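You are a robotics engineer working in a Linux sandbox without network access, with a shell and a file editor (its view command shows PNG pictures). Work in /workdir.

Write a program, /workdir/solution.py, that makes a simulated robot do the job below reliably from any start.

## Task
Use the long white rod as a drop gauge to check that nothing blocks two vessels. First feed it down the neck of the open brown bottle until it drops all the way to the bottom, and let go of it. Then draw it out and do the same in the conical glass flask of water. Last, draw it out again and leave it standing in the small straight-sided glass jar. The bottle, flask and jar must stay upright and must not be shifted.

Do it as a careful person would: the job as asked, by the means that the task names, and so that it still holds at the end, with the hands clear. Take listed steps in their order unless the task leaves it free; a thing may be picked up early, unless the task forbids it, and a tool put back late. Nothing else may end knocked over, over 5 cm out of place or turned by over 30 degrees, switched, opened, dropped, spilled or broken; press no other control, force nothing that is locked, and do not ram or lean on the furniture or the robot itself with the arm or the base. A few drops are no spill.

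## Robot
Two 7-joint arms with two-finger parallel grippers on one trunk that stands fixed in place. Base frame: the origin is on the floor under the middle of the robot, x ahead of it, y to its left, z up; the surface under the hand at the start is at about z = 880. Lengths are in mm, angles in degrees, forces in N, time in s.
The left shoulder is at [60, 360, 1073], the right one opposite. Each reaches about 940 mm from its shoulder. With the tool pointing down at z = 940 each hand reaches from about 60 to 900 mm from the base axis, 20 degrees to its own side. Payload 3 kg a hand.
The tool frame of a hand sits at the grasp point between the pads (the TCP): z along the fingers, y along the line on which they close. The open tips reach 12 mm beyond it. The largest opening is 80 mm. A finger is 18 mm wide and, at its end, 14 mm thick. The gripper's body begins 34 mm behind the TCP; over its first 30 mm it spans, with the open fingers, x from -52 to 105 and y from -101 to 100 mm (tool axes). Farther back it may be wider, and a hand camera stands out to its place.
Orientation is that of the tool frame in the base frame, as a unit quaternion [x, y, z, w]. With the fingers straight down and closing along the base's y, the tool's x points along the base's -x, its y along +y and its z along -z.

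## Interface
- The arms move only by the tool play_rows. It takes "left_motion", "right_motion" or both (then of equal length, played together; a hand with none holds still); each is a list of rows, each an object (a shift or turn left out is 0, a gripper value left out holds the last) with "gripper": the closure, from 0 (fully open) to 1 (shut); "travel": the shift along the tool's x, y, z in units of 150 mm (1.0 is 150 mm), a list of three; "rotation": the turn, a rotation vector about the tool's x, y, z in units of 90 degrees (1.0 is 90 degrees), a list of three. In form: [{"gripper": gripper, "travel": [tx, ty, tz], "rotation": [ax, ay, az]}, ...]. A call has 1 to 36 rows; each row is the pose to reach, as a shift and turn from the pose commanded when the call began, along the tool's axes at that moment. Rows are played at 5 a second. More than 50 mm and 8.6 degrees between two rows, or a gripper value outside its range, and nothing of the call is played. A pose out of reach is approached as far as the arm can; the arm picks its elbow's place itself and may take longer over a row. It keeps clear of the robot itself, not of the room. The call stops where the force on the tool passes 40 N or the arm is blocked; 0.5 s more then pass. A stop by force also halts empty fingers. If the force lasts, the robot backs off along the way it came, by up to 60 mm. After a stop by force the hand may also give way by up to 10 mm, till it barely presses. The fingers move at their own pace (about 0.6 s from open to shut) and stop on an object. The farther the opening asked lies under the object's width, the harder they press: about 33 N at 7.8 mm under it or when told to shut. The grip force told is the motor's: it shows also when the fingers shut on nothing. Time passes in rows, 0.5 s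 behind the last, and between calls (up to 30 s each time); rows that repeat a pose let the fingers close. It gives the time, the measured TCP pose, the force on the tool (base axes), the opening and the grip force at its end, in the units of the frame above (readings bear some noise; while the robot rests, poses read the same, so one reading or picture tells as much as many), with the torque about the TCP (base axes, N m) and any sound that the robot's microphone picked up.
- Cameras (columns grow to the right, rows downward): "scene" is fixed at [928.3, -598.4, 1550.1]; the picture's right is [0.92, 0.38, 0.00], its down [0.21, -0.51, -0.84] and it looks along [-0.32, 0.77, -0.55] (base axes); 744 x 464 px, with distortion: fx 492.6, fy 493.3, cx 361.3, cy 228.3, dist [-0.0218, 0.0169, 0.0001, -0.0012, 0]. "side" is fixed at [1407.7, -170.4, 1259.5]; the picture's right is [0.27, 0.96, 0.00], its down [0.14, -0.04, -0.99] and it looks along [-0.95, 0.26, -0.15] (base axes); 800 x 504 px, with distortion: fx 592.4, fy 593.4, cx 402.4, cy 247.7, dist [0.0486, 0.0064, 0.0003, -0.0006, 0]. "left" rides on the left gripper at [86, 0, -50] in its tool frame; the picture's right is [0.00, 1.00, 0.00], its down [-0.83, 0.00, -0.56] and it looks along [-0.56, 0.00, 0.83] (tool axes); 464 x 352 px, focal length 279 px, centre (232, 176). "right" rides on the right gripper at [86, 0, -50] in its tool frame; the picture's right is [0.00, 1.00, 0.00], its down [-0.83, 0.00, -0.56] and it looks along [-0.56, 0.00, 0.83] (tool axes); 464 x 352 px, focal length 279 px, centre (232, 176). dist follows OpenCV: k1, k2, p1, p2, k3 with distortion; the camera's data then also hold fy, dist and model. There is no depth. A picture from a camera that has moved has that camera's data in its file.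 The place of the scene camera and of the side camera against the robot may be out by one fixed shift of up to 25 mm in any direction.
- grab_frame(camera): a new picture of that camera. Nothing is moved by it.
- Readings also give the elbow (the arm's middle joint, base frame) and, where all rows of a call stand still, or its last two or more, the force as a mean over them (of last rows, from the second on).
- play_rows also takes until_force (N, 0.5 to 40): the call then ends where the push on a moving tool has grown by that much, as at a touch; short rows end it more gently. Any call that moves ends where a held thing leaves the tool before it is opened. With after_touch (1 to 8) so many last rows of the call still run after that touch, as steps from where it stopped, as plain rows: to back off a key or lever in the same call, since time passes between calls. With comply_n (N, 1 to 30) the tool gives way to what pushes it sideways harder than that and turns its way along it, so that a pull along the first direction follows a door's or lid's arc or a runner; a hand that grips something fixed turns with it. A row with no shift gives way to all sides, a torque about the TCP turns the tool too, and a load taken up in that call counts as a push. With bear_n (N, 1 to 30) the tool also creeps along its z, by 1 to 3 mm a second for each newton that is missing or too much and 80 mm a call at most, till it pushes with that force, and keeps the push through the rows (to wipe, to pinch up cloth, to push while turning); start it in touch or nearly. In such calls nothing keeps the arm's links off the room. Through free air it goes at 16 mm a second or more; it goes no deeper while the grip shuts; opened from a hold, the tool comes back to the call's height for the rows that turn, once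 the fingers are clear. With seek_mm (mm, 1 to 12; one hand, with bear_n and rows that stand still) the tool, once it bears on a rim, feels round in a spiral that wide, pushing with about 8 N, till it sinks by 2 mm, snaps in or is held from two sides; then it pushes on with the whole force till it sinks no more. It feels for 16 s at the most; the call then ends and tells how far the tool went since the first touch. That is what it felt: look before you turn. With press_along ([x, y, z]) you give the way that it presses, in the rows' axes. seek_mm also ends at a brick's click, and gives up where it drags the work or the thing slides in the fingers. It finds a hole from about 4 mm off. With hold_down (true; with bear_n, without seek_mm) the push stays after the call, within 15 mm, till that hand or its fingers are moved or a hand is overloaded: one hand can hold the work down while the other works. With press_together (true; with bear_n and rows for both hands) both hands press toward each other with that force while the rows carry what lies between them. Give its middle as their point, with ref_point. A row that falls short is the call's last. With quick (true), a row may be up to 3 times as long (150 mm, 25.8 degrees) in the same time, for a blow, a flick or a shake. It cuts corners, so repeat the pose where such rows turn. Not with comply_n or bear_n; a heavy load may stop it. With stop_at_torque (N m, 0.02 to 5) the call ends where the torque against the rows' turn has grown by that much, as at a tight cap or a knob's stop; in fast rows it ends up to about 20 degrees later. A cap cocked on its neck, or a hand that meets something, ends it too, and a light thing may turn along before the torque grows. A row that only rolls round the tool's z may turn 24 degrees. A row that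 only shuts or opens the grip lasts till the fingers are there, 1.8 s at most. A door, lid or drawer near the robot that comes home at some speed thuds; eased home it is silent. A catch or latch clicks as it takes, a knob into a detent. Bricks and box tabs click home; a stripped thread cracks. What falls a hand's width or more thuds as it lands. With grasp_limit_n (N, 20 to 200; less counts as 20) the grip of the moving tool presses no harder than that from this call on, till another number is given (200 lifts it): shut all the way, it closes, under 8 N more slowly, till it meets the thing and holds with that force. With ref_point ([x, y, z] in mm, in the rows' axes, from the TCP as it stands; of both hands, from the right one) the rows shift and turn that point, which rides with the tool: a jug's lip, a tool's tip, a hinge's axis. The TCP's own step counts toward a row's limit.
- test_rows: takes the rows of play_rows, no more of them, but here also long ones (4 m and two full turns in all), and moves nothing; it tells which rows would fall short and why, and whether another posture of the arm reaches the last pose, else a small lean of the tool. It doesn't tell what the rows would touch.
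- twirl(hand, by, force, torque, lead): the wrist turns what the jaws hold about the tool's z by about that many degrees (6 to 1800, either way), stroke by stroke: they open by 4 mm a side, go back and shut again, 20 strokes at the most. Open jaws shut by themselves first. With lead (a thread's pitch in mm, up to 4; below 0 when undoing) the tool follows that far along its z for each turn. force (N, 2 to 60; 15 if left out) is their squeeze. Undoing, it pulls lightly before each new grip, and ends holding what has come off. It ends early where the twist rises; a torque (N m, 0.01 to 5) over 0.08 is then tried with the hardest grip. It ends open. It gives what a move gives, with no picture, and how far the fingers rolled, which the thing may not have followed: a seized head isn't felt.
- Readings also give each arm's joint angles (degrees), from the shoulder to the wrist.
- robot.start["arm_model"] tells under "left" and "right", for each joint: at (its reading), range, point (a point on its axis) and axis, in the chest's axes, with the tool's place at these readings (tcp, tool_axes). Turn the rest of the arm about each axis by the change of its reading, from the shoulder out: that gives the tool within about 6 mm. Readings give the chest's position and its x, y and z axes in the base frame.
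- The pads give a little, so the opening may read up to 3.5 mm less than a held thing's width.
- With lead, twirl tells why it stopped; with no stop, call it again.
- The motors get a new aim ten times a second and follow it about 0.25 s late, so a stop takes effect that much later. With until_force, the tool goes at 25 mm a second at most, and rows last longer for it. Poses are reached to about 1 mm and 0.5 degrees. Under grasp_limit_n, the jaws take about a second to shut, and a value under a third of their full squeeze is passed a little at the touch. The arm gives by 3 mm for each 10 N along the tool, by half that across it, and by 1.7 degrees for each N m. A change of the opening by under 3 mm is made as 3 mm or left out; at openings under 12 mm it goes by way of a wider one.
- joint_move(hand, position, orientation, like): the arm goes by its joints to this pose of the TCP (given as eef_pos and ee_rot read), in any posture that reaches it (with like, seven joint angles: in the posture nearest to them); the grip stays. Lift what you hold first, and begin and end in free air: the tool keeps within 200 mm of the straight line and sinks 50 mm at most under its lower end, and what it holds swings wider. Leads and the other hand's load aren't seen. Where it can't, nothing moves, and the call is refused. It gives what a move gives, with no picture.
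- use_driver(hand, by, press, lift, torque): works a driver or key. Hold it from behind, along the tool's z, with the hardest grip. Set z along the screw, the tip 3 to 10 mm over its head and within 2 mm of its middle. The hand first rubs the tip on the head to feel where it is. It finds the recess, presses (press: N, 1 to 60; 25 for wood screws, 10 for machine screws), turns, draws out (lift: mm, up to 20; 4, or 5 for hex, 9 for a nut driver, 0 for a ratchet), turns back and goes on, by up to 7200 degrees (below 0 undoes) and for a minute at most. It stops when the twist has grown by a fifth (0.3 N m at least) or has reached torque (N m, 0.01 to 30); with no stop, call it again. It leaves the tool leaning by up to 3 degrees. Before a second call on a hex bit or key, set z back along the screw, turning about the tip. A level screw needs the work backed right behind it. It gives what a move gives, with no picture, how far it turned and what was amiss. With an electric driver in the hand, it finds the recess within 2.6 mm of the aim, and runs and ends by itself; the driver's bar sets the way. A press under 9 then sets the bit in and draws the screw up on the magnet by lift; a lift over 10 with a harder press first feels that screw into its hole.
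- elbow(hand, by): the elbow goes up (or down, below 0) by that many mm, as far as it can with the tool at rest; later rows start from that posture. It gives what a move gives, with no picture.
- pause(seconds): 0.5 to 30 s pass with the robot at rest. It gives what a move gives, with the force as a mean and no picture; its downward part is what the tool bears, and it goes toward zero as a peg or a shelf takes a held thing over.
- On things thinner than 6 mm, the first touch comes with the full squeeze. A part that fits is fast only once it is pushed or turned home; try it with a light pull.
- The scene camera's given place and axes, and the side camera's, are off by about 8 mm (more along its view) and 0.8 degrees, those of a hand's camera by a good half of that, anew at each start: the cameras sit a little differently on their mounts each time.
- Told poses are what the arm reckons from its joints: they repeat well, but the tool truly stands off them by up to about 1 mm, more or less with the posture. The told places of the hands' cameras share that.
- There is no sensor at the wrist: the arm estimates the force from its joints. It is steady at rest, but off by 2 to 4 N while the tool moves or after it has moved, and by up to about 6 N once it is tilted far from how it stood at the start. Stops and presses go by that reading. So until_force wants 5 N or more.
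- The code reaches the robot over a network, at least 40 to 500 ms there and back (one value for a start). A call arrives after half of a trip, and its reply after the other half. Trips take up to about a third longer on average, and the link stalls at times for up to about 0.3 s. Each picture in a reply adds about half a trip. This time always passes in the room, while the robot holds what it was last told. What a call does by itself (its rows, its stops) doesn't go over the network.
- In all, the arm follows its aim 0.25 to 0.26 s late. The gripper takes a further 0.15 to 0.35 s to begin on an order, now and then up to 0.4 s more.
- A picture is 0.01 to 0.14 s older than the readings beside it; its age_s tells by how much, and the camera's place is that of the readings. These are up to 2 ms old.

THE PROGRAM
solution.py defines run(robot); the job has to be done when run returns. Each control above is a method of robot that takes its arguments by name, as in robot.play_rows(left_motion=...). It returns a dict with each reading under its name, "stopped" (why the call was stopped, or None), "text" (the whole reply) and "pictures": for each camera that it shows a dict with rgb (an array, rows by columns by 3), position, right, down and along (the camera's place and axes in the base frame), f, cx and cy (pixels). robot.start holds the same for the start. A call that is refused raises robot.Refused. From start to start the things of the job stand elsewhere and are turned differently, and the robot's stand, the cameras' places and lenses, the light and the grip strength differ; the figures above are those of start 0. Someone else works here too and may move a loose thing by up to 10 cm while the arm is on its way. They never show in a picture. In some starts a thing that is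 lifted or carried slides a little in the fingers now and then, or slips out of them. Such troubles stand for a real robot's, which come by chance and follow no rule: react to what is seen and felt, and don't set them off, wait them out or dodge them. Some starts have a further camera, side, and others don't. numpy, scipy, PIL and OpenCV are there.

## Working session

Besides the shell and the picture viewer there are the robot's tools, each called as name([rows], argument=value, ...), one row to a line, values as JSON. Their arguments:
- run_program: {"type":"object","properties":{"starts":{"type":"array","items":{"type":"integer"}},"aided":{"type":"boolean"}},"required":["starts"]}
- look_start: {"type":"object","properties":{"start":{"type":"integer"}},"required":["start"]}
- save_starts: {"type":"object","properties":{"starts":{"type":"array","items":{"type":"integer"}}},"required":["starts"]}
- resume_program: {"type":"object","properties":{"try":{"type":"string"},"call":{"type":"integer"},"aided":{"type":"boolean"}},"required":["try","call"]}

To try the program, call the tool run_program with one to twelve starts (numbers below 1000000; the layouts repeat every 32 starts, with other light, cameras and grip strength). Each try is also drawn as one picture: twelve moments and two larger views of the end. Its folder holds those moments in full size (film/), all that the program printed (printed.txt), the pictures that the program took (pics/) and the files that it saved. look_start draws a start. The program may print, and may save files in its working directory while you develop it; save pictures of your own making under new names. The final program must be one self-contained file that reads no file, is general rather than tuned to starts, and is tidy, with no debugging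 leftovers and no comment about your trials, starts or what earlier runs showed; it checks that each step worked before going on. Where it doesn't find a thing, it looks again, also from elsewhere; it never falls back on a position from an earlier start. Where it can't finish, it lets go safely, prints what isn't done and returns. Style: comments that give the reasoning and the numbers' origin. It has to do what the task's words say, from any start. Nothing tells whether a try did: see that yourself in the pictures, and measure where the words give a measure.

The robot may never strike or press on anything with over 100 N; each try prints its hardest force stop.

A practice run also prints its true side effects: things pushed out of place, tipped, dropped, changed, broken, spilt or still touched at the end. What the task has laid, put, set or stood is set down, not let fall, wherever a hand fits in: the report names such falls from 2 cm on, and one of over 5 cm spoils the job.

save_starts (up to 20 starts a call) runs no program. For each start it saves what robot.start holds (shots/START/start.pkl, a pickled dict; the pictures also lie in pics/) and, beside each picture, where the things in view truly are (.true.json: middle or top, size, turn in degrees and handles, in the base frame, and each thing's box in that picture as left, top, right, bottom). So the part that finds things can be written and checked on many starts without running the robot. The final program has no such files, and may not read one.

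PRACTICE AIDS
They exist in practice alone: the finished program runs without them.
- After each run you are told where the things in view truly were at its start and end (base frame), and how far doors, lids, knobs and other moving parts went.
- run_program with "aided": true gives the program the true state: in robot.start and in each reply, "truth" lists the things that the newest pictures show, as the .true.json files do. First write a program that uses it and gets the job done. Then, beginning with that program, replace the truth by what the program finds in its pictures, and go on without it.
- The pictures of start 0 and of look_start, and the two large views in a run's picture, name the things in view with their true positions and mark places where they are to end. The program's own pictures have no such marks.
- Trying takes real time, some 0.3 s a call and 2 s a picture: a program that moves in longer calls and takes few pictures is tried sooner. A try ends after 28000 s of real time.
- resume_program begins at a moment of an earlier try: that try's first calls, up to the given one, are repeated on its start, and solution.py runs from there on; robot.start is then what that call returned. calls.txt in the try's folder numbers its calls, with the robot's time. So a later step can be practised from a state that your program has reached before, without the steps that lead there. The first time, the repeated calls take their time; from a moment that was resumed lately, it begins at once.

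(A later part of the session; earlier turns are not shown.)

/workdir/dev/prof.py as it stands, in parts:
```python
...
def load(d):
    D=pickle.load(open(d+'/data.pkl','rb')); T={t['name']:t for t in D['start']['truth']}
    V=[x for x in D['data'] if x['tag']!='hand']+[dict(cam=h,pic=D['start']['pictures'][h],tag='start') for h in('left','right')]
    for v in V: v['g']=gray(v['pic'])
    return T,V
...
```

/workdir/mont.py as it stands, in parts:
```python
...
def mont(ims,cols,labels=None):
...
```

```bash
cd /workdir && cat dev/p5_job.py dev/rec.py dev/dev_tail.py dev/fake.py
```

```text
# ------------------------------------------------------------------------------- the job

class Job(Lookout):
    """Picking up, passing over, feeding in and drawing out."""

    def headings(self, arm, vessel):
        """Directions in which a hand may point at a vessel, and a cost for each."""
        off = np.arange(-90.0, 91.0, 15.0)
        return azimuth_of(vessel.foot - arm.shoulder) + off, 0.4 * (off / 60) ** 2

    @staticmethod
    def stroke(vessel, lean_high, lean_low):
        """Tips and axes of the rod from over the mouth down to the bottom, its axis always
        through the middle of the neck. A lean is the sideways run for 1 mm of height."""
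        share = np.linspace(0, 1, 5)[:, None]
        height = vessel.height + HOVER + share * (vessel.floor - vessel.height - HOVER)
        up = lean_high[:, None] + share * (lean_low - lean_high)[:, None] + Z
        return vessel.at(vessel.neck) + (height - vessel.neck) * up, -unit(up)

    @staticmethod
    def leaning_axis(vessel, tip, toward):
        """Axis of a rod that stands on `tip` and leans to within 3.5 mm of the rim, so that
        it has next to no way to fall, and falls to a known side."""
        return unit(tip - vessel.at(vessel.height) - (vessel.bore - ROD_RADIUS - 3.5) * toward)

    def feed_paths(self, arm, held, vessel):
        """Ways to feed the rod in. Leaning it toward the hand gains reach, but narrows the neck."""
        directions, turn_cost = self.headings(arm, vessel)
        index, tilt = grid(np.arange(len(directions)), (3.0, 7.0, 11.0))
        azimuth = directions[index]
        lean = -heading(azimuth) * np.tan(np.radians(tilt))[:, None]
        tip, axis = self.stroke(vessel, lean, lean)
        last = self.leaning_axis(vessel, tip[:, -1], -heading(azimuth))
        tip, axis = np.hstack([tip, tip[:, -1:]]), np.hstack([axis, last[:, None]])
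        q, cost = self.rate(arm, *hold_pose(held, tip, axis, heading(azimuth + 90)[:, None]),
                            opening=AJAR, rod=False, partner=False)
        # The other hand has to watch from the side, which is easier if it comes from there.
        across = heading(azimuth - azimuth_of(vessel.foot - self.other(arm).shoulder))[:, 0]
        return q, cost + turn_cost[index] + 0.12 * (tilt - 3) + 0.5 * across ** 2, azimuth, lean

    def feed_cost(self, arm, held, vessel):
        return self.feed_paths(arm, held, vessel)[1].min()

    def draw_poses(self, vessel, held, azimuth, tilt):
        """Tool poses for taking the standing rod: short of it, on it, and out of the vessel."""
        top, tip = self.resting
        centred = (vessel.at(vessel.neck) - tip) * (1, 1, 0) / (vessel.neck - vessel.floor)
        lean = -heading(azimuth) * np.tan(np.radians(tilt))[:, None]
        tips, axes = self.stroke(vessel, lean, np.broadcast_to(centred, lean.shape))
        tips, axes = tips[:, [4, 4, 4, 3, 2, 1, 0]], axes[:, [4, 4, 4, 3, 2, 1, 0]]
        tips[:, :2], axes[:, :2] = tip, unit(tip - top)
        tips[:, 2] += 4 * Z
        pos, rot = hold_pose(held, tips, axes, heading(azimuth + 90)[:, None])
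        pos[:, 0] -= 50 * rot[:, 0, :, 2]
        return pos, rot

    def draw_out(self, vessel, goal):
        """Take the rod out of `vessel`, if possible with a grip that also serves for `goal`."""
        plans = []
        onward = {(arm, slant): self.feed_cost(arm, slanted_grip(slant), goal)
                  for arm in self.arms for slant in SLANTS}
        passed_on = min(onward.values()) + 3
        for arm, slant in onward:
            directions, turn_cost = self.headings(arm, vessel)
            index, tilt = grid(np.arange(len(directions)), (0.0, 6.0, 11.0))
            q, cost = self.rate(arm, *self.draw_poses(vessel, slanted_grip(slant), directions[index], tilt),
                                opening=AJAR, rod=False, partner=False)
            cost += turn_cost[index] + 0.08 * tilt + min(onward[arm, slant], passed_on)
            plans.append((cost, q, arm, slant, directions[index], tilt))
        cost, q, arm, slant, azimuth, tilt = min(plans, key=lambda plan: plan[0].min())
        self.park(self.other(arm))
        self.jaws(arm, AJAR)
        best = self.travel_best(arm, q, cost)
        self.confirm_standing(arm, vessel)
        pos, rot = (p[0] for p in self.draw_poses(vessel, slanted_grip(slant), azimuth[[best]], tilt[[best]]))
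        if self.glide(arm, pos[:2], rot[:2], 25, touch=True):
            raise Trouble("the hand met something on its way to the rod")
        self.grip(arm, self.resting)
        self.glide(arm, pos[2], rot[2], 15)
        self.glide(arm, pos[3:], rot[3:], 50)

    def grip(self, arm, rod):
        """Shut the fingers on the rod, whose ends are `rod`."""
        self.jaws(arm, 0)
        # The pads give by up to 3.5 mm.
        if not ROD_RADIUS < arm.opening < 2 * ROD_RADIUS + 3:
            self.jaws(arm, AJAR)
            raise Trouble("the fingers did not close on the rod")
        held = (rod - arm.pos) @ arm.rot * (1, 0, 1)
        self.holder, self.held, self.resting = arm, held[np.argsort(norm(held))], None

    def pick_poses(self, spot, way, tilt):
        """Tool poses high over, near over and on the lying rod. The finger's lower corner,
        9 mm off its middle, ends level with the rod's underside."""
        axis = unit(self.resting[1] - self.resting[0])
        jaw = unit(np.cross(Z, axis)) * way[:, None]
        down = unit(np.cross(np.cross(axis, -Z), axis))
        angle = np.radians(tilt)[:, None]
        rot = frame(down * np.cos(angle) + axis * np.sin(angle), jaw)
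        low = (along(self.resting, spot) - rot[:, :, 2] * (FINGER_TIP - ROD_RADIUS)
               - down * (9 * np.abs(np.sin(angle)) + (FINGER_TIP - ROD_RADIUS) * 0 + ROD_RADIUS * (np.cos(angle) - 1)))
        return low[:, None] + np.outer((160, 70, 0), Z), np.repeat(rot[:, None], 3, 1)

    def pick_up(self, goal):
        """Pinch the lying rod off the bench, best with the hand that will not feed it."""
        spot, way, tilt = grid((25.0, 45, 70, 100, 130, 155, 175), (-1, 1), (0.0, -15, 15, -30, 30))
        feeding = {arm: min(self.feed_cost(arm, slanted_grip(s), goal) for s in SLANTS) for arm in self.arms}
        plans = []
        for arm in self.arms:
            q, cost = self.rate(arm, *self.pick_poses(spot, way, tilt), opening=AJAR, rod=False, partner=False)
            # Nearer the middle the rod pries less at the pads, nearer an end it is easier to pass on.
            cost += np.abs(tilt) / 8 + ((np.abs(spot - ROD_LENGTH / 2) - 45) / 50) ** 2
            plans.append((cost + min(feeding[self.other(arm)], feeding[arm] + 3), q, arm))
        cost, q, arm = min(plans, key=lambda plan: plan[0].min())
        self.park(self.other(arm))
        self.jaws(arm, AJAR)
        best = [self.travel_best(arm, q, cost)]
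        pos, rot = (p[0] for p in self.pick_poses(spot[best], way[best], tilt[best]))
        self.glide(arm, pos[1], rot[1], 100)
        self.confirm_lying(arm)
        pos, rot = (p[0] for p in self.pick_poses(spot[best], way[best], tilt[best]))
        # The tips pass the rod's middle by only 4 mm, so the bench is found by touch.
        if self.glide(arm, pos[2] + 7 * Z, rot[2], 25, touch=True):
            raise Trouble("the hand met something on its way down to the rod")
        if not self.shift(arm, -14 * Z, 5, touch=True):
            raise Trouble("the fingers did not find the bench")
        self.shift(arm, 1.5 * Z, 5)
        self.grip(arm, self.resting)
        self.shift(arm, pos[0] - pos[2], 70)

    def pass_over(self, goal):
        """Give the rod to the other hand, which takes the free end with a grip fit for `goal`."""
        giver, taker = self.holder, self.other(self.holder)
        slant = min(SLANTS, key=lambda s: (self.feed_cost(taker, slanted_grip(s), goal), abs(s - 40)))
        grip = slanted_grip(slant)
        # Meeting places are drawn between the vessels, so that there is bench under them.
        count = 500
        shares = self.random.dirichlet(np.ones(len(self.on_bench)) / 2, count)
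        middle = shares @ self.on_bench + np.outer(self.random.uniform(190, 300, count), Z)
        axis = heading(azimuth_of(taker.shoulder - giver.shoulder) + self.random.uniform(-50, 50, count),
                       self.random.uniform(-25, 25, count))
        jaws = unit(np.cross(axis, self.random.normal(size=(6, count, 3))))

        def taking(rod_top, rod_axis, jaw):
            pos, rot = hold_pose(grip, rod_top, -rod_axis, jaw)
            return np.stack([pos - 50 * rot[..., 2], pos], -2), np.stack([rot, rot], -3)

        def best_roll(arm, pos, rot):
            q, cost = self.rate(arm, pos.reshape(-1, *pos.shape[2:]), rot.reshape(-1, *rot.shape[2:]),
                                opening=AJAR, rod=False, partner=False)
            roll = cost.reshape(-1, count).argmin(0)
            pick = roll * count + np.arange(count)
            return q[pick], cost[pick], roll

        half = axis * ROD_LENGTH / 2
        pos, rot = hold_pose(self.held, middle + half, axis, jaws[:3])
        q_give, cost, _ = best_roll(giver, np.stack([pos, pos - 50 * rot[..., 2]], -2), np.stack([rot, rot], -3))
        q_take, take_cost, roll = best_roll(taker, *taking(middle - half, axis, jaws[3:]))
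        apart = np.minimum.reduce([ball_gap(*giver.balls(q_give[:, i], AJAR), *taker.balls(q_take[:, k], AJAR))
                                   for i, k in ((0, 0), (0, 1), (1, 1))])
        cost += take_cost + np.where(apart < 20, np.inf, np.maximum(0, 1 - apart / 70)) + (middle[:, 2] - self.bench) / 200
        self.park(taker)
        best = self.travel_best(giver, q_give, cost)
        jaw = jaws[3 + roll[best], best]
        self.check_held()
        self.jaws(taker, AJAR)
        top, tip = self.carried()
        pos, rot = taking(top, unit(tip - top), jaw)
        self.travel_best(taker, *self.rate(taker, pos[None, :1], rot[None, :1], q_take[best, 0]))
        self.confirm_held(taker)
        top, tip = self.carried()
        if self.glide(taker, *taking(top, unit(tip - top), jaw), 25, touch=True):
            raise Trouble("the hands met on the way to the rod")
        self.grip(taker, self.carried())
        self.jaws(giver, AJAR)
        self.shift(giver, -50 * giver.rot[:, 2], 50)
        self.park(giver)

    def grip_suits(self, vessel):
        """Whether the holder can feed the rod as it has it now, with no better offer from the
        other hand."""
        axis = unit(self.held[1] - self.held[0])
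        below_top = -self.held[0] @ axis
        if not (20 < np.degrees(np.arctan2(axis[0], axis[2])) < 62 and 12 < below_top < GRIP_BELOW_TOP + 8):
            return False
        own = self.feed_cost(self.holder, self.held, vessel)
        other = min(self.feed_cost(self.other(self.holder), slanted_grip(s), vessel) for s in SLANTS)
        return np.isfinite(own) and own < other + 4

    def feed(self, vessel):
        """Feed the held rod down to the vessel's bottom and let go of it."""
        arm = self.holder
        self.park(self.other(arm))
        q, cost, azimuth, lean = self.feed_paths(arm, self.held, vessel)
        best = self.travel_best(arm, q, cost)
        azimuth, lean, jaw = azimuth[best], lean[[best]], heading(azimuth[best] + 90)
        self.check_held(vessel)
        tip, axis = (p[0] for p in self.stroke(vessel, lean, lean))
        self.glide(arm, *hold_pose(self.held, tip[0], axis[0], jaw), 40)
        if self.glide(arm, *hold_pose(self.held, tip[-1] + 8 * Z, axis[-1], jaw), 25, touch=True):
            raise Trouble(f"the rod met something above the bottom of the {vessel.name}")
        if not self.shift(arm, -18 * Z, 5, touch=True):
            raise Trouble(f"the rod did not reach the bottom of the {vessel.name}")
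        self.shift(arm, 2 * Z, 5)
        tip = self.carried()[1]
        self.glide(arm, *hold_pose(self.held, tip, self.leaning_axis(vessel, tip, -heading(azimuth)), jaw), 20)
        self.resting, self.holder = self.carried(), None
        self.jaws(arm, AJAR)
        self.shift(arm, -50 * arm.rot[:, 2], 50)

    def work(self):
        self.survey()
        source = None
        for vessel in self.vessels:
            if source is None:
                self.pick_up(vessel)
            else:
                self.draw_out(source, vessel)
            for _ in range(3):
                if self.grip_suits(vessel):
                    break
                self.pass_over(vessel)
            self.feed(vessel)
            self.look_standing(vessel)
            source = vessel
        for arm in self.arms:
            self.park(arm)
import pickle,numpy as np,traceback,time
class Rec:
    """Records all calls of a try."""
    def __init__(s,robot):
        s.r=robot; s.start=robot.start; s.Refused=robot.Refused; s.log=[]; s.tag=''; s.truth={}; s.job=None
        s.note(robot.start); s.f=open('trace.txt','w'); s.clock=0
    def note(s,rep):
        for t in rep.get('truth',[]) or []: s.truth[t['name']]=t
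    def __getattr__(s,name):
        def call(**kw):
            import sys
            fr=sys._getframe(1); names=[]
            while fr:
                names.append(fr.f_code.co_name); fr=fr.f_back
            where='<'.join(n for n in names[1:6] if n not in('call','run','work','<module>'))
            try: rep=getattr(s.r,name)(**kw)
            except s.r.Refused as e:
                s.f.write(f'{len(s.log)+1} {name} {where} REFUSED {e}\n'); s.f.flush(); s.log.append(dict(name=name,kw=kw,rep=None,where=where)); raise
            s.note(rep); j=s.job
            s.clock=rep.get('clock',s.clock)
            e=dict(name=name,kw=kw,rep=rep,tag=s.tag,where=where,truth=dict(s.truth))
            if j is not None:
                e['state']=dict(holder=j.holder and j.holder.name,held=None if j.held is None else j.held.copy(),resting=None if j.resting is None else j.resting.copy(),feet=[None if v.foot is None else v.foot.copy() for v in j.vessels],arms={a.name:(a.pos.copy(),a.rot.copy(),a.q.copy(),a.opening) for a in j.arms})
            s.log.append(e)
            h=kw.get('hand') or kw.get('camera') or ('left' if 'left_motion' in kw else 'right')
            line=f"{len(s.log)} {s.clock} {name} {h} {where} {rep.get('stopped') or ''}"
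            if h+'_eef_pos' in rep: line+=f" p={rep[h+'_eef_pos']} F={rep[h+'_force']} o={rep[h+'_opening']} g={rep[h+'_gripper_force']} q={[round(a) for a in rep[h+'_joint angles']]}"
            for k in rep:
                if 'sound' in k or 'hear' in k: line+=f' {k}={rep[k]}'
            t=[t for t in rep.get('truth',[]) if 'stirring' in t['name']]
            if t:
                t=t[0]; line+=f" ROD {t['centre']} {t['yaw']} {t['tilt']}"
                if j is not None and j.holder is not None and j.holder.name+'_eef_pos' in rep:
                    from scipy.spatial.transform import Rotation as R
                    n=j.holder.name; inhand=(np.array(t['centre'])-rep[n+'_eef_pos'])@R.from_quat(rep[n+'_ee_rot']).as_matrix()
                    line+=f" inhand_err={(inhand-j.held.mean(0)).round(1)}"
            s.f.write(line+'\n'); s.f.flush()
            return rep
        return call
    def save(s):
        pickle.dump(dict(start=s.start,log=s.log),open('log.pkl','wb'))


def run(robot):
    import sys, traceback
    sys.path.insert(0, '/workdir/dev')
    from rec import Rec
    rec = Rec(robot)
    job = Job(rec)
    rec.job = job
    try:
        job.work()
    except Exception:
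        print(traceback.format_exc()[-700:])
    rec.save()
"""Kinematic stand-in for the robot, to try the planner offline."""
import sys,pickle,json,glob,time,numpy as np,importlib
sys.path.insert(0,'/workdir')
from scipy.spatial.transform import Rotation as R
class Refused(Exception): pass
class Fake:
    Refused=Refused
    def __init__(s,n,S):
        s.start=pickle.load(open(f'/workdir/shots/{n}/start.pkl','rb')); s.truth={}
        for f in glob.glob(f'/workdir/shots/{n}/pics/*.true.json'):
            for t in json.load(open(f))['things']: s.truth[t['name']]=t
        s.st={k:v for k,v in s.start.items() if k.startswith(('left_','right_'))}; s.st['stopped']=None
        s.arm={h:S.Arm(h,s.start) for h in('left','right')}; s.n=0; s.job=None; s.minq4=999; s.ev=[]
    def set(s,h,q):
        p,r=s.arm[h].tool(np.array([q])); s.st[h+'_eef_pos']=p[0]; s.st[h+'_ee_rot']=R.from_matrix(r[0]).as_quat(); s.st[h+'_joint angles']=q; s.minq4=min(s.minq4,q[3])
    def joint_move(s,hand,like,**k): s.n+=1; s.set(hand,np.array(like)); return dict(s.st)
    def grab_frame(s,camera): s.n+=1; return {}
    def play_rows(s,until_force=None,**k):
        s.n+=1; (n,rows),=k.items(); h=n[:-7]; p0=np.array(s.st[h+'_eef_pos']); r0=R.from_quat(s.st[h+'_ee_rot']); stop=None
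        for row in rows:
            if 'gripper' in row: s.st[h+'_opening']=max(7,80*(1-row['gripper'])); continue
            p=p0+r0.apply(np.array(row['travel'])*150); r=(r0*R.from_rotvec(np.array(row['rotation'])*90,degrees=True)).as_matrix()
            q,ok=s.arm[h].solve(p[None],r[None],np.array([s.st[h+'_joint angles']]),20)
            if not ok[0]: s.ev.append('short')
            s.set(h,q[0]); j=s.job
            if until_force:
                if j.holder is j.arms[h=='right']:
                    tip=p+r@j.held[1]; v=min(j.vessels,key=lambda v:np.linalg.norm((v.foot-tip)[:2]))
                    if tip[2]<880+v.floor-1: stop='touch'; break
                elif (p+r@[0,0,12])[2]-9*abs(r[2,0])<879: stop='touch'; break
        j=s.job
        if j.holder: s.truth['white stirring rod']['centre']=(np.array(s.st[j.holder.name+'_eef_pos'])+R.from_quat(s.st[j.holder.name+'_ee_rot']).apply(j.held.mean(0))).tolist()
        return dict(s.st,stopped=stop)
if __name__=='__main__':
    import solution as S, traceback
    for n in map(int,sys.argv[1:]):
        f=Fake(n,S); j=S.Job(f); f.job=j; t=time.time(); ev=f.ev
        for name in('pass_over','feed','draw_out','pick_up'):
            def wrap(fn,name):
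                def g(*a):
                    fn(*a); ev.append(name[:4]+':'+(j.holder.name[0]+str(round(np.degrees(np.arctan2(*(j.held[1]-j.held[0])[[0,2]])))) if j.holder else ''))
                return g
            setattr(j,name,wrap(getattr(j,name),name))
        tb=j.travel_best
        def tbw(arm,q,cost):
            i=tb(arm,q,cost); ev.append(f'{cost[i]:.1f}'+('' if i==cost.argmin() else '*')); return i
        j.travel_best=tbw
        try: j.work(); res='ok'
        except S.Trouble as e: res='TROUBLE '+str(e)+' '+'<'.join(x.name for x in traceback.extract_tb(e.__traceback__)[1:])
        print(n,res,f.n,round(time.time()-t),round(f.minq4),' '.join(ev),flush=True)
```

```bash
cd /workdir && cat mont.py dump.py && cat dev/core0.py | head -80 && cat dev/prof.py && python3 - <<'E'
import pickle
d=pickle.load(open('runs/004_start7/data.pkl','rb'))
print(type(d), len(d))
e=d[0] if isinstance(d,list) else d
print(e.keys() if hasattr(e,'keys') else e)
E
```

```text
import sys,pickle,numpy as np,cv2
def mont(ims,cols,labels=None):
    h=max(i.shape[0] for i in ims); w=max(i.shape[1] for i in ims)
    rows=(len(ims)+cols-1)//cols
    M=np.zeros((rows*h,cols*w,3),np.uint8)
    for k,i in enumerate(ims):
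        i=i.copy()
        if labels: cv2.putText(i,str(labels[k]),(5,20),0,0.7,(255,255,0),2)
        M[k//cols*h:k//cols*h+i.shape[0],k%cols*w:k%cols*w+i.shape[1]]=i
    return M
if __name__=='__main__':
    cam=sys.argv[1]; ss=[int(a) for a in sys.argv[3:]]
    ims=[pickle.load(open(f'shots/{s}/start.pkl','rb'))['pictures'][cam]['rgb'] for s in ss]
    cv2.imwrite('/tmp/m.png',mont(ims,int(sys.argv[2]),ss)[:,:,::-1])
import pickle,json,glob,numpy as np,sys
for s in range(40):
    try: d=pickle.load(open(f'shots/{s}/start.pkl','rb'))
    except: continue
    T={}
    for f in glob.glob(f'shots/{s}/pics/*.true.json'):
        for t in json.load(open(f))['things']: T[t['name']]=t
    print(s,list(d['pictures']),d['left_eef_pos'],d['right_eef_pos'],d['chest position'], d['pictures']['scene']['position'])
    for n,t in T.items(): print('    ',n,t['centre'],t['size'],t['yaw'],t['tilt'],t['foot_top_z'])
import numpy as np
from scipy.spatial.transform import Rotation as Rot
UP=np.array([0,0,1.])
def unit(v):
    v=np.asarray(v,float); return v/np.linalg.norm(v,axis=-1,keepdims=True)
def heading(az,el=0):
    a,e=np.radians(az),np.radians(el); return np.array([np.cos(a)*np.cos(e),np.sin(a)*np.cos(e),np.sin(e)])
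def skew(a): return np.array([[0,-a[2],a[1]],[a[2],0,-a[0]],[-a[1],a[0],0]])
class Chain:
    def __init__(s,m,chest,axes):
        C=np.array(axes,float).T; c=np.array(chest,float)
        s.at=np.array(m['at']); s.lo,s.hi=np.array(m['range']).T
        s.pt=np.array(m['point'])@C.T+c; s.ax=unit(np.array(m['axis'])@C.T)
        s.p0=C@np.array(m['tcp'])+c; s.R0=Rot.from_matrix(C@np.array(m['tool_axes']).T).as_matrix()
        s.K=[skew(a) for a in s.ax]
    def links(s,q):
        q=np.atleast_2d(q); n=len(q); R=np.tile(np.eye(3),(n,1,1)); t=np.zeros((n,3)); Rs=[];ts=[]
        for i in range(7):
            a=np.radians(q[:,i]-s.at[i])[:,None,None]
            Ri=np.eye(3)+np.sin(a)*s.K[i]+(1-np.cos(a))*(s.K[i]@s.K[i])
            t=t+(R@(s.pt[i]-Ri@s.pt[i])[...,None])[...,0]; R=R@Ri; Rs.append(R); ts.append(t)
        return np.stack(Rs,1),np.stack(ts,1)
    def fk(s,q):
        R,t=s.links(q); return R[:,6]@s.p0+t[:,6],R[:,6]@s.R0
    def ik(s,p,Rg,q,it=60):
        q=np.array(q,float)
        for k in range(it):
            R,t=s.links(q); tp=R[:,6]@s.p0+t[:,6]; tR=R[:,6]@s.R0
            ax=np.einsum('nijk,ik->nij',R,s.ax); pt=np.einsum('nijk,ik->nij',R,s.pt)+t
            J=np.concatenate([np.cross(ax,tp[:,None]-pt),300*ax],2).transpose(0,2,1)
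            e=np.concatenate([p-tp,300*Rot.from_matrix(Rg@tR.transpose(0,2,1)).as_rotvec()],1)
            dq=(J.transpose(0,2,1)@np.linalg.solve(J@J.transpose(0,2,1)+100*np.eye(6),e[...,None]))[...,0]
            dq=np.degrees(dq); dq/=np.maximum(1,np.abs(dq).max(1,keepdims=True)/15)
            q=np.clip(q+dq,s.lo+3,s.hi-3)
        return q,np.linalg.norm(e,axis=1)
CAM_P=np.array([86,0,-50.]); CAM_R=np.array([[0,1,0],[-0.8271,0,-0.5622],[-0.5622,0,0.8271]]).T
def view_pose(target,az,el,dist,roll=0):
    along=heading(az,-el); right=heading(az+90); down=np.cross(along,right)
    Rc=np.stack([right,down,along],1)@Rot.from_euler('z',roll,degrees=True).as_matrix()
    R=Rc@CAM_R.T
    return np.asarray(target)-dist*along-R@CAM_P,R
import sys; sys.path[:0]=['/workdir/dev','/workdir']
from core0 import *
import pickle,cv2,glob
from scipy.ndimage import map_coordinates,gaussian_filter
from scipy.optimize import least_squares
from mont import mont
def campose(pic,m):
    R=np.stack([pic['right'],pic['down'],pic['along']],1)
    return pic['position']+R@m[:3],R@Rot.from_rotvec(np.radians(m[3:6])).as_matrix()
def proj(pic,m,P):
    c,R=campose(pic,m); X=(P-c)@R; return X[...,:2]/X[...,2:]*pic['f']+[pic['cx']-.5,pic['cy']-.5]
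def samples(prof,c,cam):
    # returns (segment idx, frac, theta) of outer outline
    out=[]
    for k in range(len(prof)-1):
        L=np.hypot(*(prof[k+1]-prof[k])); n=int(L//4)
        for f in (np.arange(n)+.5)/max(n,1):
            out+=[(k,f,1,np.nan),(k,f,-1,np.nan)]
    for k in range(len(prof)):
        n=int(2*np.pi*prof[k,1]/4)
        for t in np.arange(n)*2*np.pi/n: out.append((min(k,len(prof)-2),float(k==len(prof)-1),0,t))
    S=np.array(out); P,T=points(prof,S,c,cam); ok=np.isfinite(P).all(1); S,P=S[ok],P[ok]
    zs=np.linspace(0,prof[-1,0],200); rs=np.interp(zs,*prof.T)
    t=(c[2]+zs[None]-cam[2])/(P[:,2:]-cam[2]); Q=cam[:2]+t[...,None]*(P[:,None,:2]-cam[:2])
    ins=(rs-np.linalg.norm(Q-c[:2],axis=2)).max(1)
    return S[ins<0.12]
def points(prof,S,c,cam):
    k=S[:,0].astype(int); zr=prof[k]+S[:,1:2]*(prof[k+1]-prof[k]); z,r=zr.T
    sl=(prof[k+1,1]-prof[k,1])/(prof[k+1,0]-prof[k,0]); v=cam-c; d=np.hypot(v[0],v[1]); az=np.arctan2(v[1],v[0])
    with np.errstate(invalid='ignore'): th=np.where(S[:,2]==0,S[:,3],S[:,2]*np.arccos((r+sl*(v[2]-z))/d))+az
    e=np.stack([np.cos(th),np.sin(th),0*th],1)
    P=c+r[:,None]*e+z[:,None]*UP
    T=np.where(S[:,2:3]==0,np.cross(UP,e),sl[:,None]*e+UP)
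    return P,T
def normals(pic,m,P,T,c):
    uv=proj(pic,m,P); t=unit(proj(pic,m,P+.1*T)-uv); n=np.stack([-t[:,1],t[:,0]],1)
    ax=proj(pic,m,np.c_[np.tile(c[:2],(len(P),1)),P[:,2]]); n*=np.sign(((uv-ax)*n).sum(1))[:,None]
    return uv,n
def visible(uv): return (uv[:,0]>8)&(uv[:,0]<456)&(uv[:,1]>8)&(uv[:,1]<344)&~((uv[:,1]>245)&(np.abs(uv[:,0]-232)>80))
def gray(pic): return pic['rgb'].astype(float).mean(2)
def strip(g,uv,n,offs):
    X=uv[:,None]+offs[None,:,None]*n[:,None]; t=np.stack([-n[:,1],n[:,0]],1)
    return np.mean([map_coordinates(g,[X[...,1]+k*t[:,1:],X[...,0]+k*t[:,:1]],order=3,mode='nearest',prefilter=False) for k in(-1,0,1)],0)
def load(d):
    D=pickle.load(open(d+'/data.pkl','rb')); T={t['name']:t for t in D['start']['truth']}
    V=[x for x in D['data'] if x['tag']!='hand']+[dict(cam=h,pic=D['start']['pictures'][h],tag='start') for h in('left','right')]
    for v in V: v['g']=gray(v['pic'])
    return T,V
if __name__=='__main__':
  for d in sorted(glob.glob('runs/00[45]*')):
    T,V=load(d); c0=np.array(T['lab bottle']['centre'][:2]+[880.])
    def un(x): return dict(left=x[:7],right=x[7:14]),c0+[x[14],x[15],0],np.array([[0,x[16]],[x[17],35],[x[18],35],[x[19],x[20]],[136,x[20]]])
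    x0=np.r_[np.zeros(16),33,3,92,115,18]; x=x0.copy(); sg=np.r_[[4,4,4,.4,.4,.4,.5]*2,.3,.3,1,1,5,5,2]
    for it,rg in enumerate((12,8,4,3,2,2)):
        m,c,prof=un(x); obs=[]
        for v in V:
            pic=v['pic']; cam=campose(pic,m[v['cam']])[0]
            if (c-cam)@pic['along']<100: continue
            S=samples(prof,c,cam); P,Tn=points(prof,S,c,cam); uv,n=normals(pic,m[v['cam']],P,Tn,c); ok=visible(uv)
            if ok.sum()<20: continue
            S,uv,n=S[ok],uv[ok],n[ok]; offs=np.arange(-rg,rg+.01,.1)
            G=np.gradient(strip(v['g'],uv,n,offs),axis=1); k=G.argmax(1); ok=(G.max(1)>1.2)&(k>0)&(k<len(offs)-1)
            obs.append((v,S[ok],(uv+offs[k][:,None]*n)[ok],n[ok]))
        def f(x):
            m,c,prof=un(x); r=[(x-x0)/sg]
            for v,S,uv,n in obs:
                mm=m[v['cam']]; P,_=points(prof,S,c,campose(v['pic'],mm)[0])
                r.append(np.nan_to_num(((proj(v['pic'],mm,P)-uv)*n).sum(1)+mm[6])/.8)
            return np.concatenate(r)
        s=least_squares(f,x,loss='soft_l1' if it<3 else 'arctan',x_scale=sg,max_nfev=15); x=s.x
    print(d,len(obs),'med',np.median(np.abs(s.fun[21:]))*.8,'\n L',x[:7].round(2),'R',x[7:14].round(2),x[14:].round(1))
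    pickle.dump(un(x)[0],open(d+'/mount.pkl','wb'))
<class 'dict'> 2
dict_keys(['start', 'data'])
```

```bash
cd /workdir && python3 dump.py 2>/dev/null | head -80
```

```text
0 ['scene', 'right', 'left', 'side'] [563.9, 315.0, 1239.6] [585.5, -237.7, 1262.7] [-0.1, -0.2, 1073.0] [ 928.3 -598.4 1550.1]
     white stirring rod [670.0, 103.0, 884.0] [8.0, 8.0, 200.0] -30.0 90 [880.0, 888.0]
     lab bottle [730.0, 310.0, 948.0] [70.0, 70.0, 136.0] -31.0 0 [880.0, 1016.0]
     conical flask [905.0, -135.0, 952.0] [84.0, 84.0, 145.0] 97.0 0 [880.0, 1025.0]
     rod jar [494.0, 37.0, 935.0] [66.0, 66.0, 110.0] 158.0 0 [880.0, 990.0]
1 ['scene', 'right', 'left', 'side'] [590.6, 331.6, 1249.3] [476.6, -95.4, 1291.9] [-0.1, -0.2, 1072.8] [1056.   159.8 1778.8]
     white stirring rod [620.0, 103.0, 884.0] [8.0, 8.0, 200.0] -30.0 90 [880.0, 888.0]
     lab bottle [880.0, 259.0, 948.0] [70.0, 70.0, 136.0] -120.0 0 [880.0, 1016.0]
     conical flask [780.0, -4.0, 952.0] [84.0, 84.0, 145.0] 40.0 0 [880.0, 1025.0]
     rod jar [510.0, 34.0, 935.0] [66.0, 66.0, 110.0] 91.0 0 [880.0, 990.0]
2 ['scene', 'right', 'left', 'side'] [537.3, 375.2, 1269.2] [474.9, -100.8, 1247.3] [0.0, -0.0, 1072.9] [1279.6  -96.6 1533.5]
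     white stirring rod [620.0, 53.0, 884.0] [8.0, 8.0, 200.0] -30.0 90 [880.0, 888.0]
     lab bottle [813.0, 258.0, 948.0] [70.0, 70.0, 136.0] -167.0 0 [880.0, 1016.0]
     conical flask [640.0, 221.0, 952.0] [84.0, 84.0, 145.0] -38.0 0 [880.0, 1025.0]
     rod jar [657.0, -191.0, 935.0] [66.0, 66.0, 110.0] 61.0 0 [880.0, 990.0]
3 ['scene', 'right', 'left', 'side'] [452.5, 175.0, 1346.0] [487.2, -208.8, 1298.5] [0.0, -0.1, 1073.1] [1047.8 -293.2 1744.6]
     white stirring rod [620.0, 53.0, 884.0] [8.0, 8.0, 200.0] -30.0 90 [880.0, 888.0]
     lab bottle [886.0, 270.0, 948.0] [70.0, 70.0, 136.0] -45.0 0 [880.0, 1016.0]
     conical flask [868.0, -6.0, 952.0] [84.0, 84.0, 145.0] 8.0 0 [880.0, 1025.0]
     rod jar [669.0, -200.0, 935.0] [66.0, 66.0, 110.0] 177.0 0 [880.0, 990.0]
4 ['scene', 'right', 'left', 'side'] [437.1, 210.9, 1307.4] [555.2, -282.1, 1290.6] [0.1, -0.1, 1072.8] [ 593.6  727.7 1550.7]
     white stirring rod [570.0, 53.0, 884.0] [8.0, 8.0, 200.0] -30.0 90 [880.0, 888.0]
     lab bottle [655.0, 232.0, 948.0] [70.0, 70.0, 136.0] -16.0 0 [880.0, 1016.0]
     conical flask [810.0, -104.0, 952.0] [84.0, 84.0, 145.0] -2.0 0 [880.0, 1025.0]
     rod jar [398.0, -221.0, 935.0] [66.0, 66.0, 110.0] 163.0 0 [880.0, 990.0]
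     marker pen [734.0, -203.0, 889.0] [135.0, 20.0, 18.0] -90.0 0 [880.0, 898.0]
5 ['scene', 'right', 'left', 'side'] [535.2, 178.4, 1273.6] [580.7, -257.2, 1321.8] [0.0, 0.0, 1073.0] [ 316.5 -653.8 1595.1]
     white stirring rod [620.0, 3.0, 884.0] [8.0, 8.0, 200.0] -30.0 90 [880.0, 888.0]
     lab bottle [740.0, 182.0, 948.0] [70.0, 70.0, 136.0] 131.0 0 [880.0, 1016.0]
     conical flask [802.0, -126.0, 952.0] [84.0, 84.0, 145.0] -97.0 0 [880.0, 1025.0]
     rod jar [417.0, -186.0, 935.0] [66.0, 66.0, 110.0] -162.0 0 [880.0, 990.0]
6 ['scene', 'right', 'left', 'side'] [456.5, 163.8, 1313.4] [538.3, -260.6, 1294.9] [-0.1, -0.1, 1073.0] [1001.5  447.7 1571.7]
     white stirring rod [620.0, 3.0, 884.0] [8.0, 8.0, 200.0] -30.0 90 [880.0, 888.0]
     lab bottle [874.0, 34.0, 948.0] [70.0, 70.0, 136.0] 85.0 0 [880.0, 1016.0]
     conical flask [778.0, 160.0, 952.0] [84.0, 84.0, 145.0] 120.0 0 [880.0, 1025.0]
     rod jar [811.0, -83.0, 935.0] [66.0, 66.0, 110.0] 17.0 0 [880.0, 990.0]
7 ['scene', 'right', 'left', 'side'] [533.3, 176.5, 1271.1] [536.6, -217.2, 1264.6] [-0.3, 0.0, 1073.0] [ 821.   454.5 1694. ]
     white stirring rod [620.0, 53.0, 884.0] [8.0, 8.0, 200.0] -30.0 90 [880.0, 888.0]
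     lab bottle [717.0, 233.0, 948.0] [70.0, 70.0, 136.0] 165.0 0 [880.0, 1016.0]
     conical flask [695.0, -212.0, 952.0] [84.0, 84.0, 145.0] 1.0 0 [880.0, 1025.0]
     rod jar [592.0, -261.0, 935.0] [66.0, 66.0, 110.0] 9.0 0 [880.0, 990.0]
8 ['scene', 'right', 'left', 'side'] [479.8, 296.2, 1316.9] [545.8, -138.8, 1295.9] [0.0, -0.1, 1073.0] [1038.2 -442.  1663. ]
     white stirring rod [620.0, 53.0, 884.0] [8.0, 8.0, 200.0] -30.0 90 [880.0, 888.0]
     lab bottle [768.0, 248.0, 948.0] [70.0, 70.0, 136.0] 171.0 0 [880.0, 1016.0]
     conical flask [927.0, 99.0, 952.0] [84.0, 84.0, 145.0] 30.0 0 [880.0, 1025.0]
     rod jar [709.0, -201.0, 935.0] [66.0, 66.0, 110.0] -112.0 0 [880.0, 990.0]
9 ['scene', 'right', 'left', 'side'] [595.2, 360.4, 1243.7] [561.5, -204.2, 1306.0] [0.0, 0.1, 1073.0] [1165.9  517.5 1514.8]
     white stirring rod [670.0, 53.0, 884.0] [8.0, 8.0, 200.0] -30.0 90 [880.0, 888.0]
     lab bottle [896.0, -59.0, 948.0] [70.0, 70.0, 136.0] 169.0 0 [880.0, 1016.0]
     conical flask [799.0, 246.0, 952.0] [84.0, 84.0, 145.0] 61.0 0 [880.0, 1025.0]
     rod jar [558.0, -78.0, 935.0] [66.0, 66.0, 110.0] -94.0 0 [880.0, 990.0]
10 ['scene', 'right', 'left', 'side'] [576.0, 173.7, 1306.0] [432.1, -220.0, 1332.1] [-0.0, -0.0, 1072.9] [ 841.3 -632.1 1563.6]
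     white stirring rod [620.0, 53.0, 884.0] [8.0, 8.0, 200.0] -30.0 90 [880.0, 888.0]
     lab bottle [886.0, -48.0, 948.0] [70.0, 70.0, 136.0] -7.0 0 [880.0, 1016.0]
     conical flask [755.0, 164.0, 952.0] [84.0, 84.0, 145.0] 16.0 0 [880.0, 1025.0]
     rod jar [684.0, -235.0, 935.0] [66.0, 66.0, 110.0] 138.0 0 [880.0, 990.0]
11 ['scene', 'right', 'left', 'side'] [573.8, 204.8, 1259.1] [527.5, -180.7, 1259.5] [-0.0, -0.0, 1073.2] [1055.  -335.4 1699.1]
     white stirring rod [670.0, 3.0, 884.0] [8.0, 8.0, 200.0] -30.0 90 [880.0, 888.0]
     lab bottle [709.0, 228.0, 948.0] [70.0, 70.0, 136.0] -180.0 0 [880.0, 1016.0]
     conical flask [877.0, -109.0, 952.0] [84.0, 84.0, 145.0] -126.0 0 [880.0, 1025.0]
     rod jar [707.0, -206.0, 935.0] [66.0, 66.0, 110.0] 0.0 0 [880.0, 990.0]
12 ['scene', 'right', 'left', 'side'] [526.2, 164.9, 1346.4] [505.3, -196.5, 1240.0] [0.0, 0.0, 1072.9] [1290.5  237.8 1586.5]
     white stirring rod [570.0, 3.0, 884.0] [8.0, 8.0, 200.0] -30.0 90 [880.0, 888.0]
     lab bottle [941.0, 166.0, 948.0] [70.0, 70.0, 136.0] 131.0 0 [880.0, 1016.0]
     conical flask [735.0, -105.0, 952.0] [84.0, 84.0, 145.0] -8.0 0 [880.0, 1025.0]
     rod jar [470.0, -226.0, 935.0] [66.0, 66.0, 110.0] 175.0 0 [880.0, 990.0]
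     marker pen [734.0, -253.0, 889.0] [135.0, 20.0, 18.0] -90.0 0 [880.0, 898.0]
13 ['scene', 'right', 'left', 'side'] [501.7, 172.7, 1255.8] [499.0, -184.8, 1325.4] [-0.0, 0.1, 1073.1] [1030.6  436.  1542.2]
     white stirring rod [620.0, 53.0, 884.0] [8.0, 8.0, 200.0] -30.0 90 [880.0, 888.0]
     lab bottle [713.0, 241.0, 948.0] [70.0, 70.0, 136.0] -38.0 0 [880.0, 1016.0]
     conical flask [604.0, -146.0, 952.0] [84.0, 84.0, 145.0] 180.0 0 [880.0, 1025.0]
     rod jar [493.0, -160.0, 935.0] [66.0, 66.0, 110.0] 123.0 0 [880.0, 990.0]
14 ['scene', 'right', 'left', 'side'] [498.6, 280.3, 1260.6] [460.5, -152.6, 1336.3] [0.0, 0.1, 1072.8] [ 688.9 -527.2 1560.5]
     white stirring rod [620.0, 103.0, 884.0] [8.0, 8.0, 200.0] -30.0 90 [880.0, 888.0]
     lab bottle [634.0, 355.0, 948.0] [70.0, 70.0, 136.0] -79.0 0 [880.0, 1016.0]
     conical flask [789.0, -10.0, 952.0] [84.0, 84.0, 145.0] -156.0 0 [880.0, 1025.0]
     rod jar [509.0, -33.0, 935.0] [66.0, 66.0, 110.0] 64.0 0 [880.0, 990.0]
15 ['scene', 'right', 'left', 'side'] [484.1, 239.8, 1270.2] [532.0, -195.7, 1258.2] [0.0, 0.1, 1073.1] [1001.9  579.9 1614.1]
     white stirring rod [620.0, 53.0, 884.0] [8.0, 8.0, 200.0] -30.0 90 [880.0, 888.0]
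     lab bottle [826.0, -54.0, 948.0] [70.0, 70.0, 136.0] 141.0 0 [880.0, 1016.0]
```

```bash
cd /workdir && python3 - <<'E'
import pickle,cv2,numpy as np
from mont import mont
for s in (7,):
    d=pickle.load(open(f'runs/004_start{s}/data.pkl','rb'))
    V=d['data']
    for v in V: print(v['tag'],v['cam'],np.round(v['pic']['position']),np.round(v['pic']['along'],2), list(v.keys()))
    ims=[v['pic']['rgb'] for v in V][:16]
    cv2.imwrite('/tmp/m.png',mont(ims,4,[v['tag'] for v in V])[:,:,::-1])
import json,glob
rows=[]
for s in range(32):
    T={}
    for f in glob.glob(f'shots/{s}/pics/*.true.json'):
        for t in json.load(open(f))['things']: T[t['name']]=t
    print(s,[T[n]['centre'][:2] if n in T else None for n in ("white stirring rod","lab bottle","conical flask","rod jar","marker pen")], [n for n in T if n not in ("white stirring rod","lab bottle","conical flask","rod jar","marker pen")])
E
```

```text
survey left [ 484.  177. 1358.] [ 0.07  0.   -1.  ] ['cam', 'tag', 'pic', 'p', 'q', 'truth']
survey left [ 475.  226. 1336.] [ 0.31 -0.26 -0.91] ['cam', 'tag', 'pic', 'p', 'q', 'truth']
survey left [ 475.  128. 1336.] [ 0.31  0.26 -0.91] ['cam', 'tag', 'pic', 'p', 'q', 'truth']
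survey left [ 440.  177. 1306.] [ 0.7   0.   -0.72] ['cam', 'tag', 'pic', 'p', 'q', 'truth']
survey right [ 486. -217. 1352.] [ 0.08  0.   -1.  ] ['cam', 'tag', 'pic', 'p', 'q', 'truth']
survey right [ 477. -168. 1330.] [ 0.31 -0.27 -0.91] ['cam', 'tag', 'pic', 'p', 'q', 'truth']
survey right [ 478. -266. 1331.] [ 0.31  0.26 -0.91] ['cam', 'tag', 'pic', 'p', 'q', 'truth']
survey right [ 442. -217. 1300.] [ 0.7  -0.   -0.72] ['cam', 'tag', 'pic', 'p', 'q', 'truth']
lab bottle left [ 575.  386. 1156.] [ 0.51 -0.54 -0.67] ['cam', 'tag', 'pic', 'p', 'q', 'truth']
lab bottle left [ 512.  170. 1148.] [ 0.73  0.23 -0.64] ['cam', 'tag', 'pic', 'p', 'q', 'truth']
lab bottle left [ 620.  259. 1209.] [ 0.37 -0.1  -0.92] ['cam', 'tag', 'pic', 'p', 'q', 'truth']
conical flask left [ 461.  -10. 1195.] [ 0.61 -0.53 -0.59] ['cam', 'tag', 'pic', 'p', 'q', 'truth']
rod jar left [ 403.    9. 1147.] [ 0.49 -0.71 -0.5 ] ['cam', 'tag', 'pic', 'p', 'q', 'truth']
lab bottle right [ 454.   40. 1166.] [ 0.69  0.5  -0.52] ['cam', 'tag', 'pic', 'p', 'q', 'truth']
conical flask right [ 512. -132. 1169.] [ 0.65 -0.29 -0.7 ] ['cam', 'tag', 'pic', 'p', 'q', 'truth']
conical flask right [ 534. -329. 1171.] [ 0.57  0.42 -0.7 ] ['cam', 'tag', 'pic', 'p', 'q', 'truth']
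conical flask right [ 601. -243. 1214.] [ 0.36  0.12 -0.93] ['cam', 'tag', 'pic', 'p', 'q', 'truth']
rod jar right [ 404. -183. 1149.] [ 0.67 -0.28 -0.69] ['cam', 'tag', 'pic', 'p', 'q', 'truth']
rod jar right [ 454. -410. 1150.] [ 0.49  0.53 -0.69] ['cam', 'tag', 'pic', 'p', 'q', 'truth']
rod jar right [ 489. -288. 1194.] [ 0.39  0.1  -0.91] ['cam', 'tag', 'pic', 'p', 'q', 'truth']
white stirring rod right [ 365. -156. 1097.] [ 0.67  0.55 -0.5 ] ['cam', 'tag', 'pic', 'p', 'q', 'truth']
0 [[670.0, 103.0], [730.0, 310.0], [905.0, -135.0], [494.0, 37.0], None] []
1 [[620.0, 103.0], [880.0, 259.0], [780.0, -4.0], [510.0, 34.0], None] []
2 [[620.0, 53.0], [813.0, 258.0], [640.0, 221.0], [657.0, -191.0], None] []
3 [[620.0, 53.0], [886.0, 270.0], [868.0, -6.0], [669.0, -200.0], None] []
4 [[570.0, 53.0], [655.0, 232.0], [810.0, -104.0], [398.0, -221.0], [734.0, -203.0]] []
5 [[620.0, 3.0], [740.0, 182.0], [802.0, -126.0], [417.0, -186.0], None] []
6 [[620.0, 3.0], [874.0, 34.0], [778.0, 160.0], [811.0, -83.0], None] []
7 [[620.0, 53.0], [717.0, 233.0], [695.0, -212.0], [592.0, -261.0], None] []
8 [[620.0, 53.0], [768.0, 248.0], [927.0, 99.0], [709.0, -201.0], None] []
9 [[670.0, 53.0], [896.0, -59.0], [799.0, 246.0], [558.0, -78.0], None] []
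10 [[620.0, 53.0], [886.0, -48.0], [755.0, 164.0], [684.0, -235.0], None] []
11 [[670.0, 3.0], [709.0, 228.0], [877.0, -109.0], [707.0, -206.0], None] []
12 [[570.0, 3.0], [941.0, 166.0], [735.0, -105.0], [470.0, -226.0], [734.0, -253.0]] []
13 [[620.0, 53.0], [713.0, 241.0], [604.0, -146.0], [493.0, -160.0], None] []
14 [[620.0, 103.0], [634.0, 355.0], [789.0, -10.0], [509.0, -33.0], None] []
15 [[620.0, 53.0], [826.0, -54.0], [930.0, 74.0], [447.0, -85.0], [784.0, -203.0]] []
16 [[620.0, 103.0], [794.0, 344.0], [849.0, 199.0], [573.0, -201.0], None] []
17 [[670.0, 3.0], [869.0, 53.0], [905.0, -106.0], [656.0, -230.0], None] []
18 [[365.0, 512.0], [614.0, 865.0], [687.0, 622.0], [308.0, 313.0], None] []
19 [[620.0, 53.0], [654.0, 299.0], [913.0, 15.0], [532.0, -270.0], [784.0, -203.0]] []
20 [[620.0, 53.0], [787.0, 306.0], [817.0, 50.0], [660.0, -321.0], None] []
21 [[570.0, 53.0], [823.0, 114.0], [651.0, 249.0], [514.0, -257.0], [734.0, -203.0]] []
22 [[620.0, 53.0], [877.0, 131.0], [776.0, 8.0], [703.0, -208.0], None] []
23 [[570.0, 53.0], [714.0, 305.0], [638.0, -137.0], [502.0, -218.0], None] []
24 [[570.0, 3.0], [766.0, 9.0], [768.0, -113.0], [435.0, -126.0], None] []
25 [[670.0, 3.0], [924.0, 99.0], [918.0, -53.0], [804.0, 11.0], None] []
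26 [[520.0, 53.0], [772.0, 291.0], [813.0, -76.0], [533.0, -293.0], [684.0, -203.0]] []
27 [[620.0, 53.0], [866.0, 302.0], [857.0, 91.0], [662.0, -252.0], None] []
28 [[570.0, 53.0], [697.0, 204.0], [825.0, -172.0], [450.0, -44.0], None] []
29 [[620.0, 103.0], [760.0, 94.0], [512.0, -78.0], [646.0, -111.0], None] []
30 [[620.0, 53.0], [810.0, 76.0], [790.0, -70.0], [425.0, -189.0], None] []
31 [[620.0, 103.0], [591.0, 266.0], [881.0, -44.0], [495.0, -106.0], None] []
```

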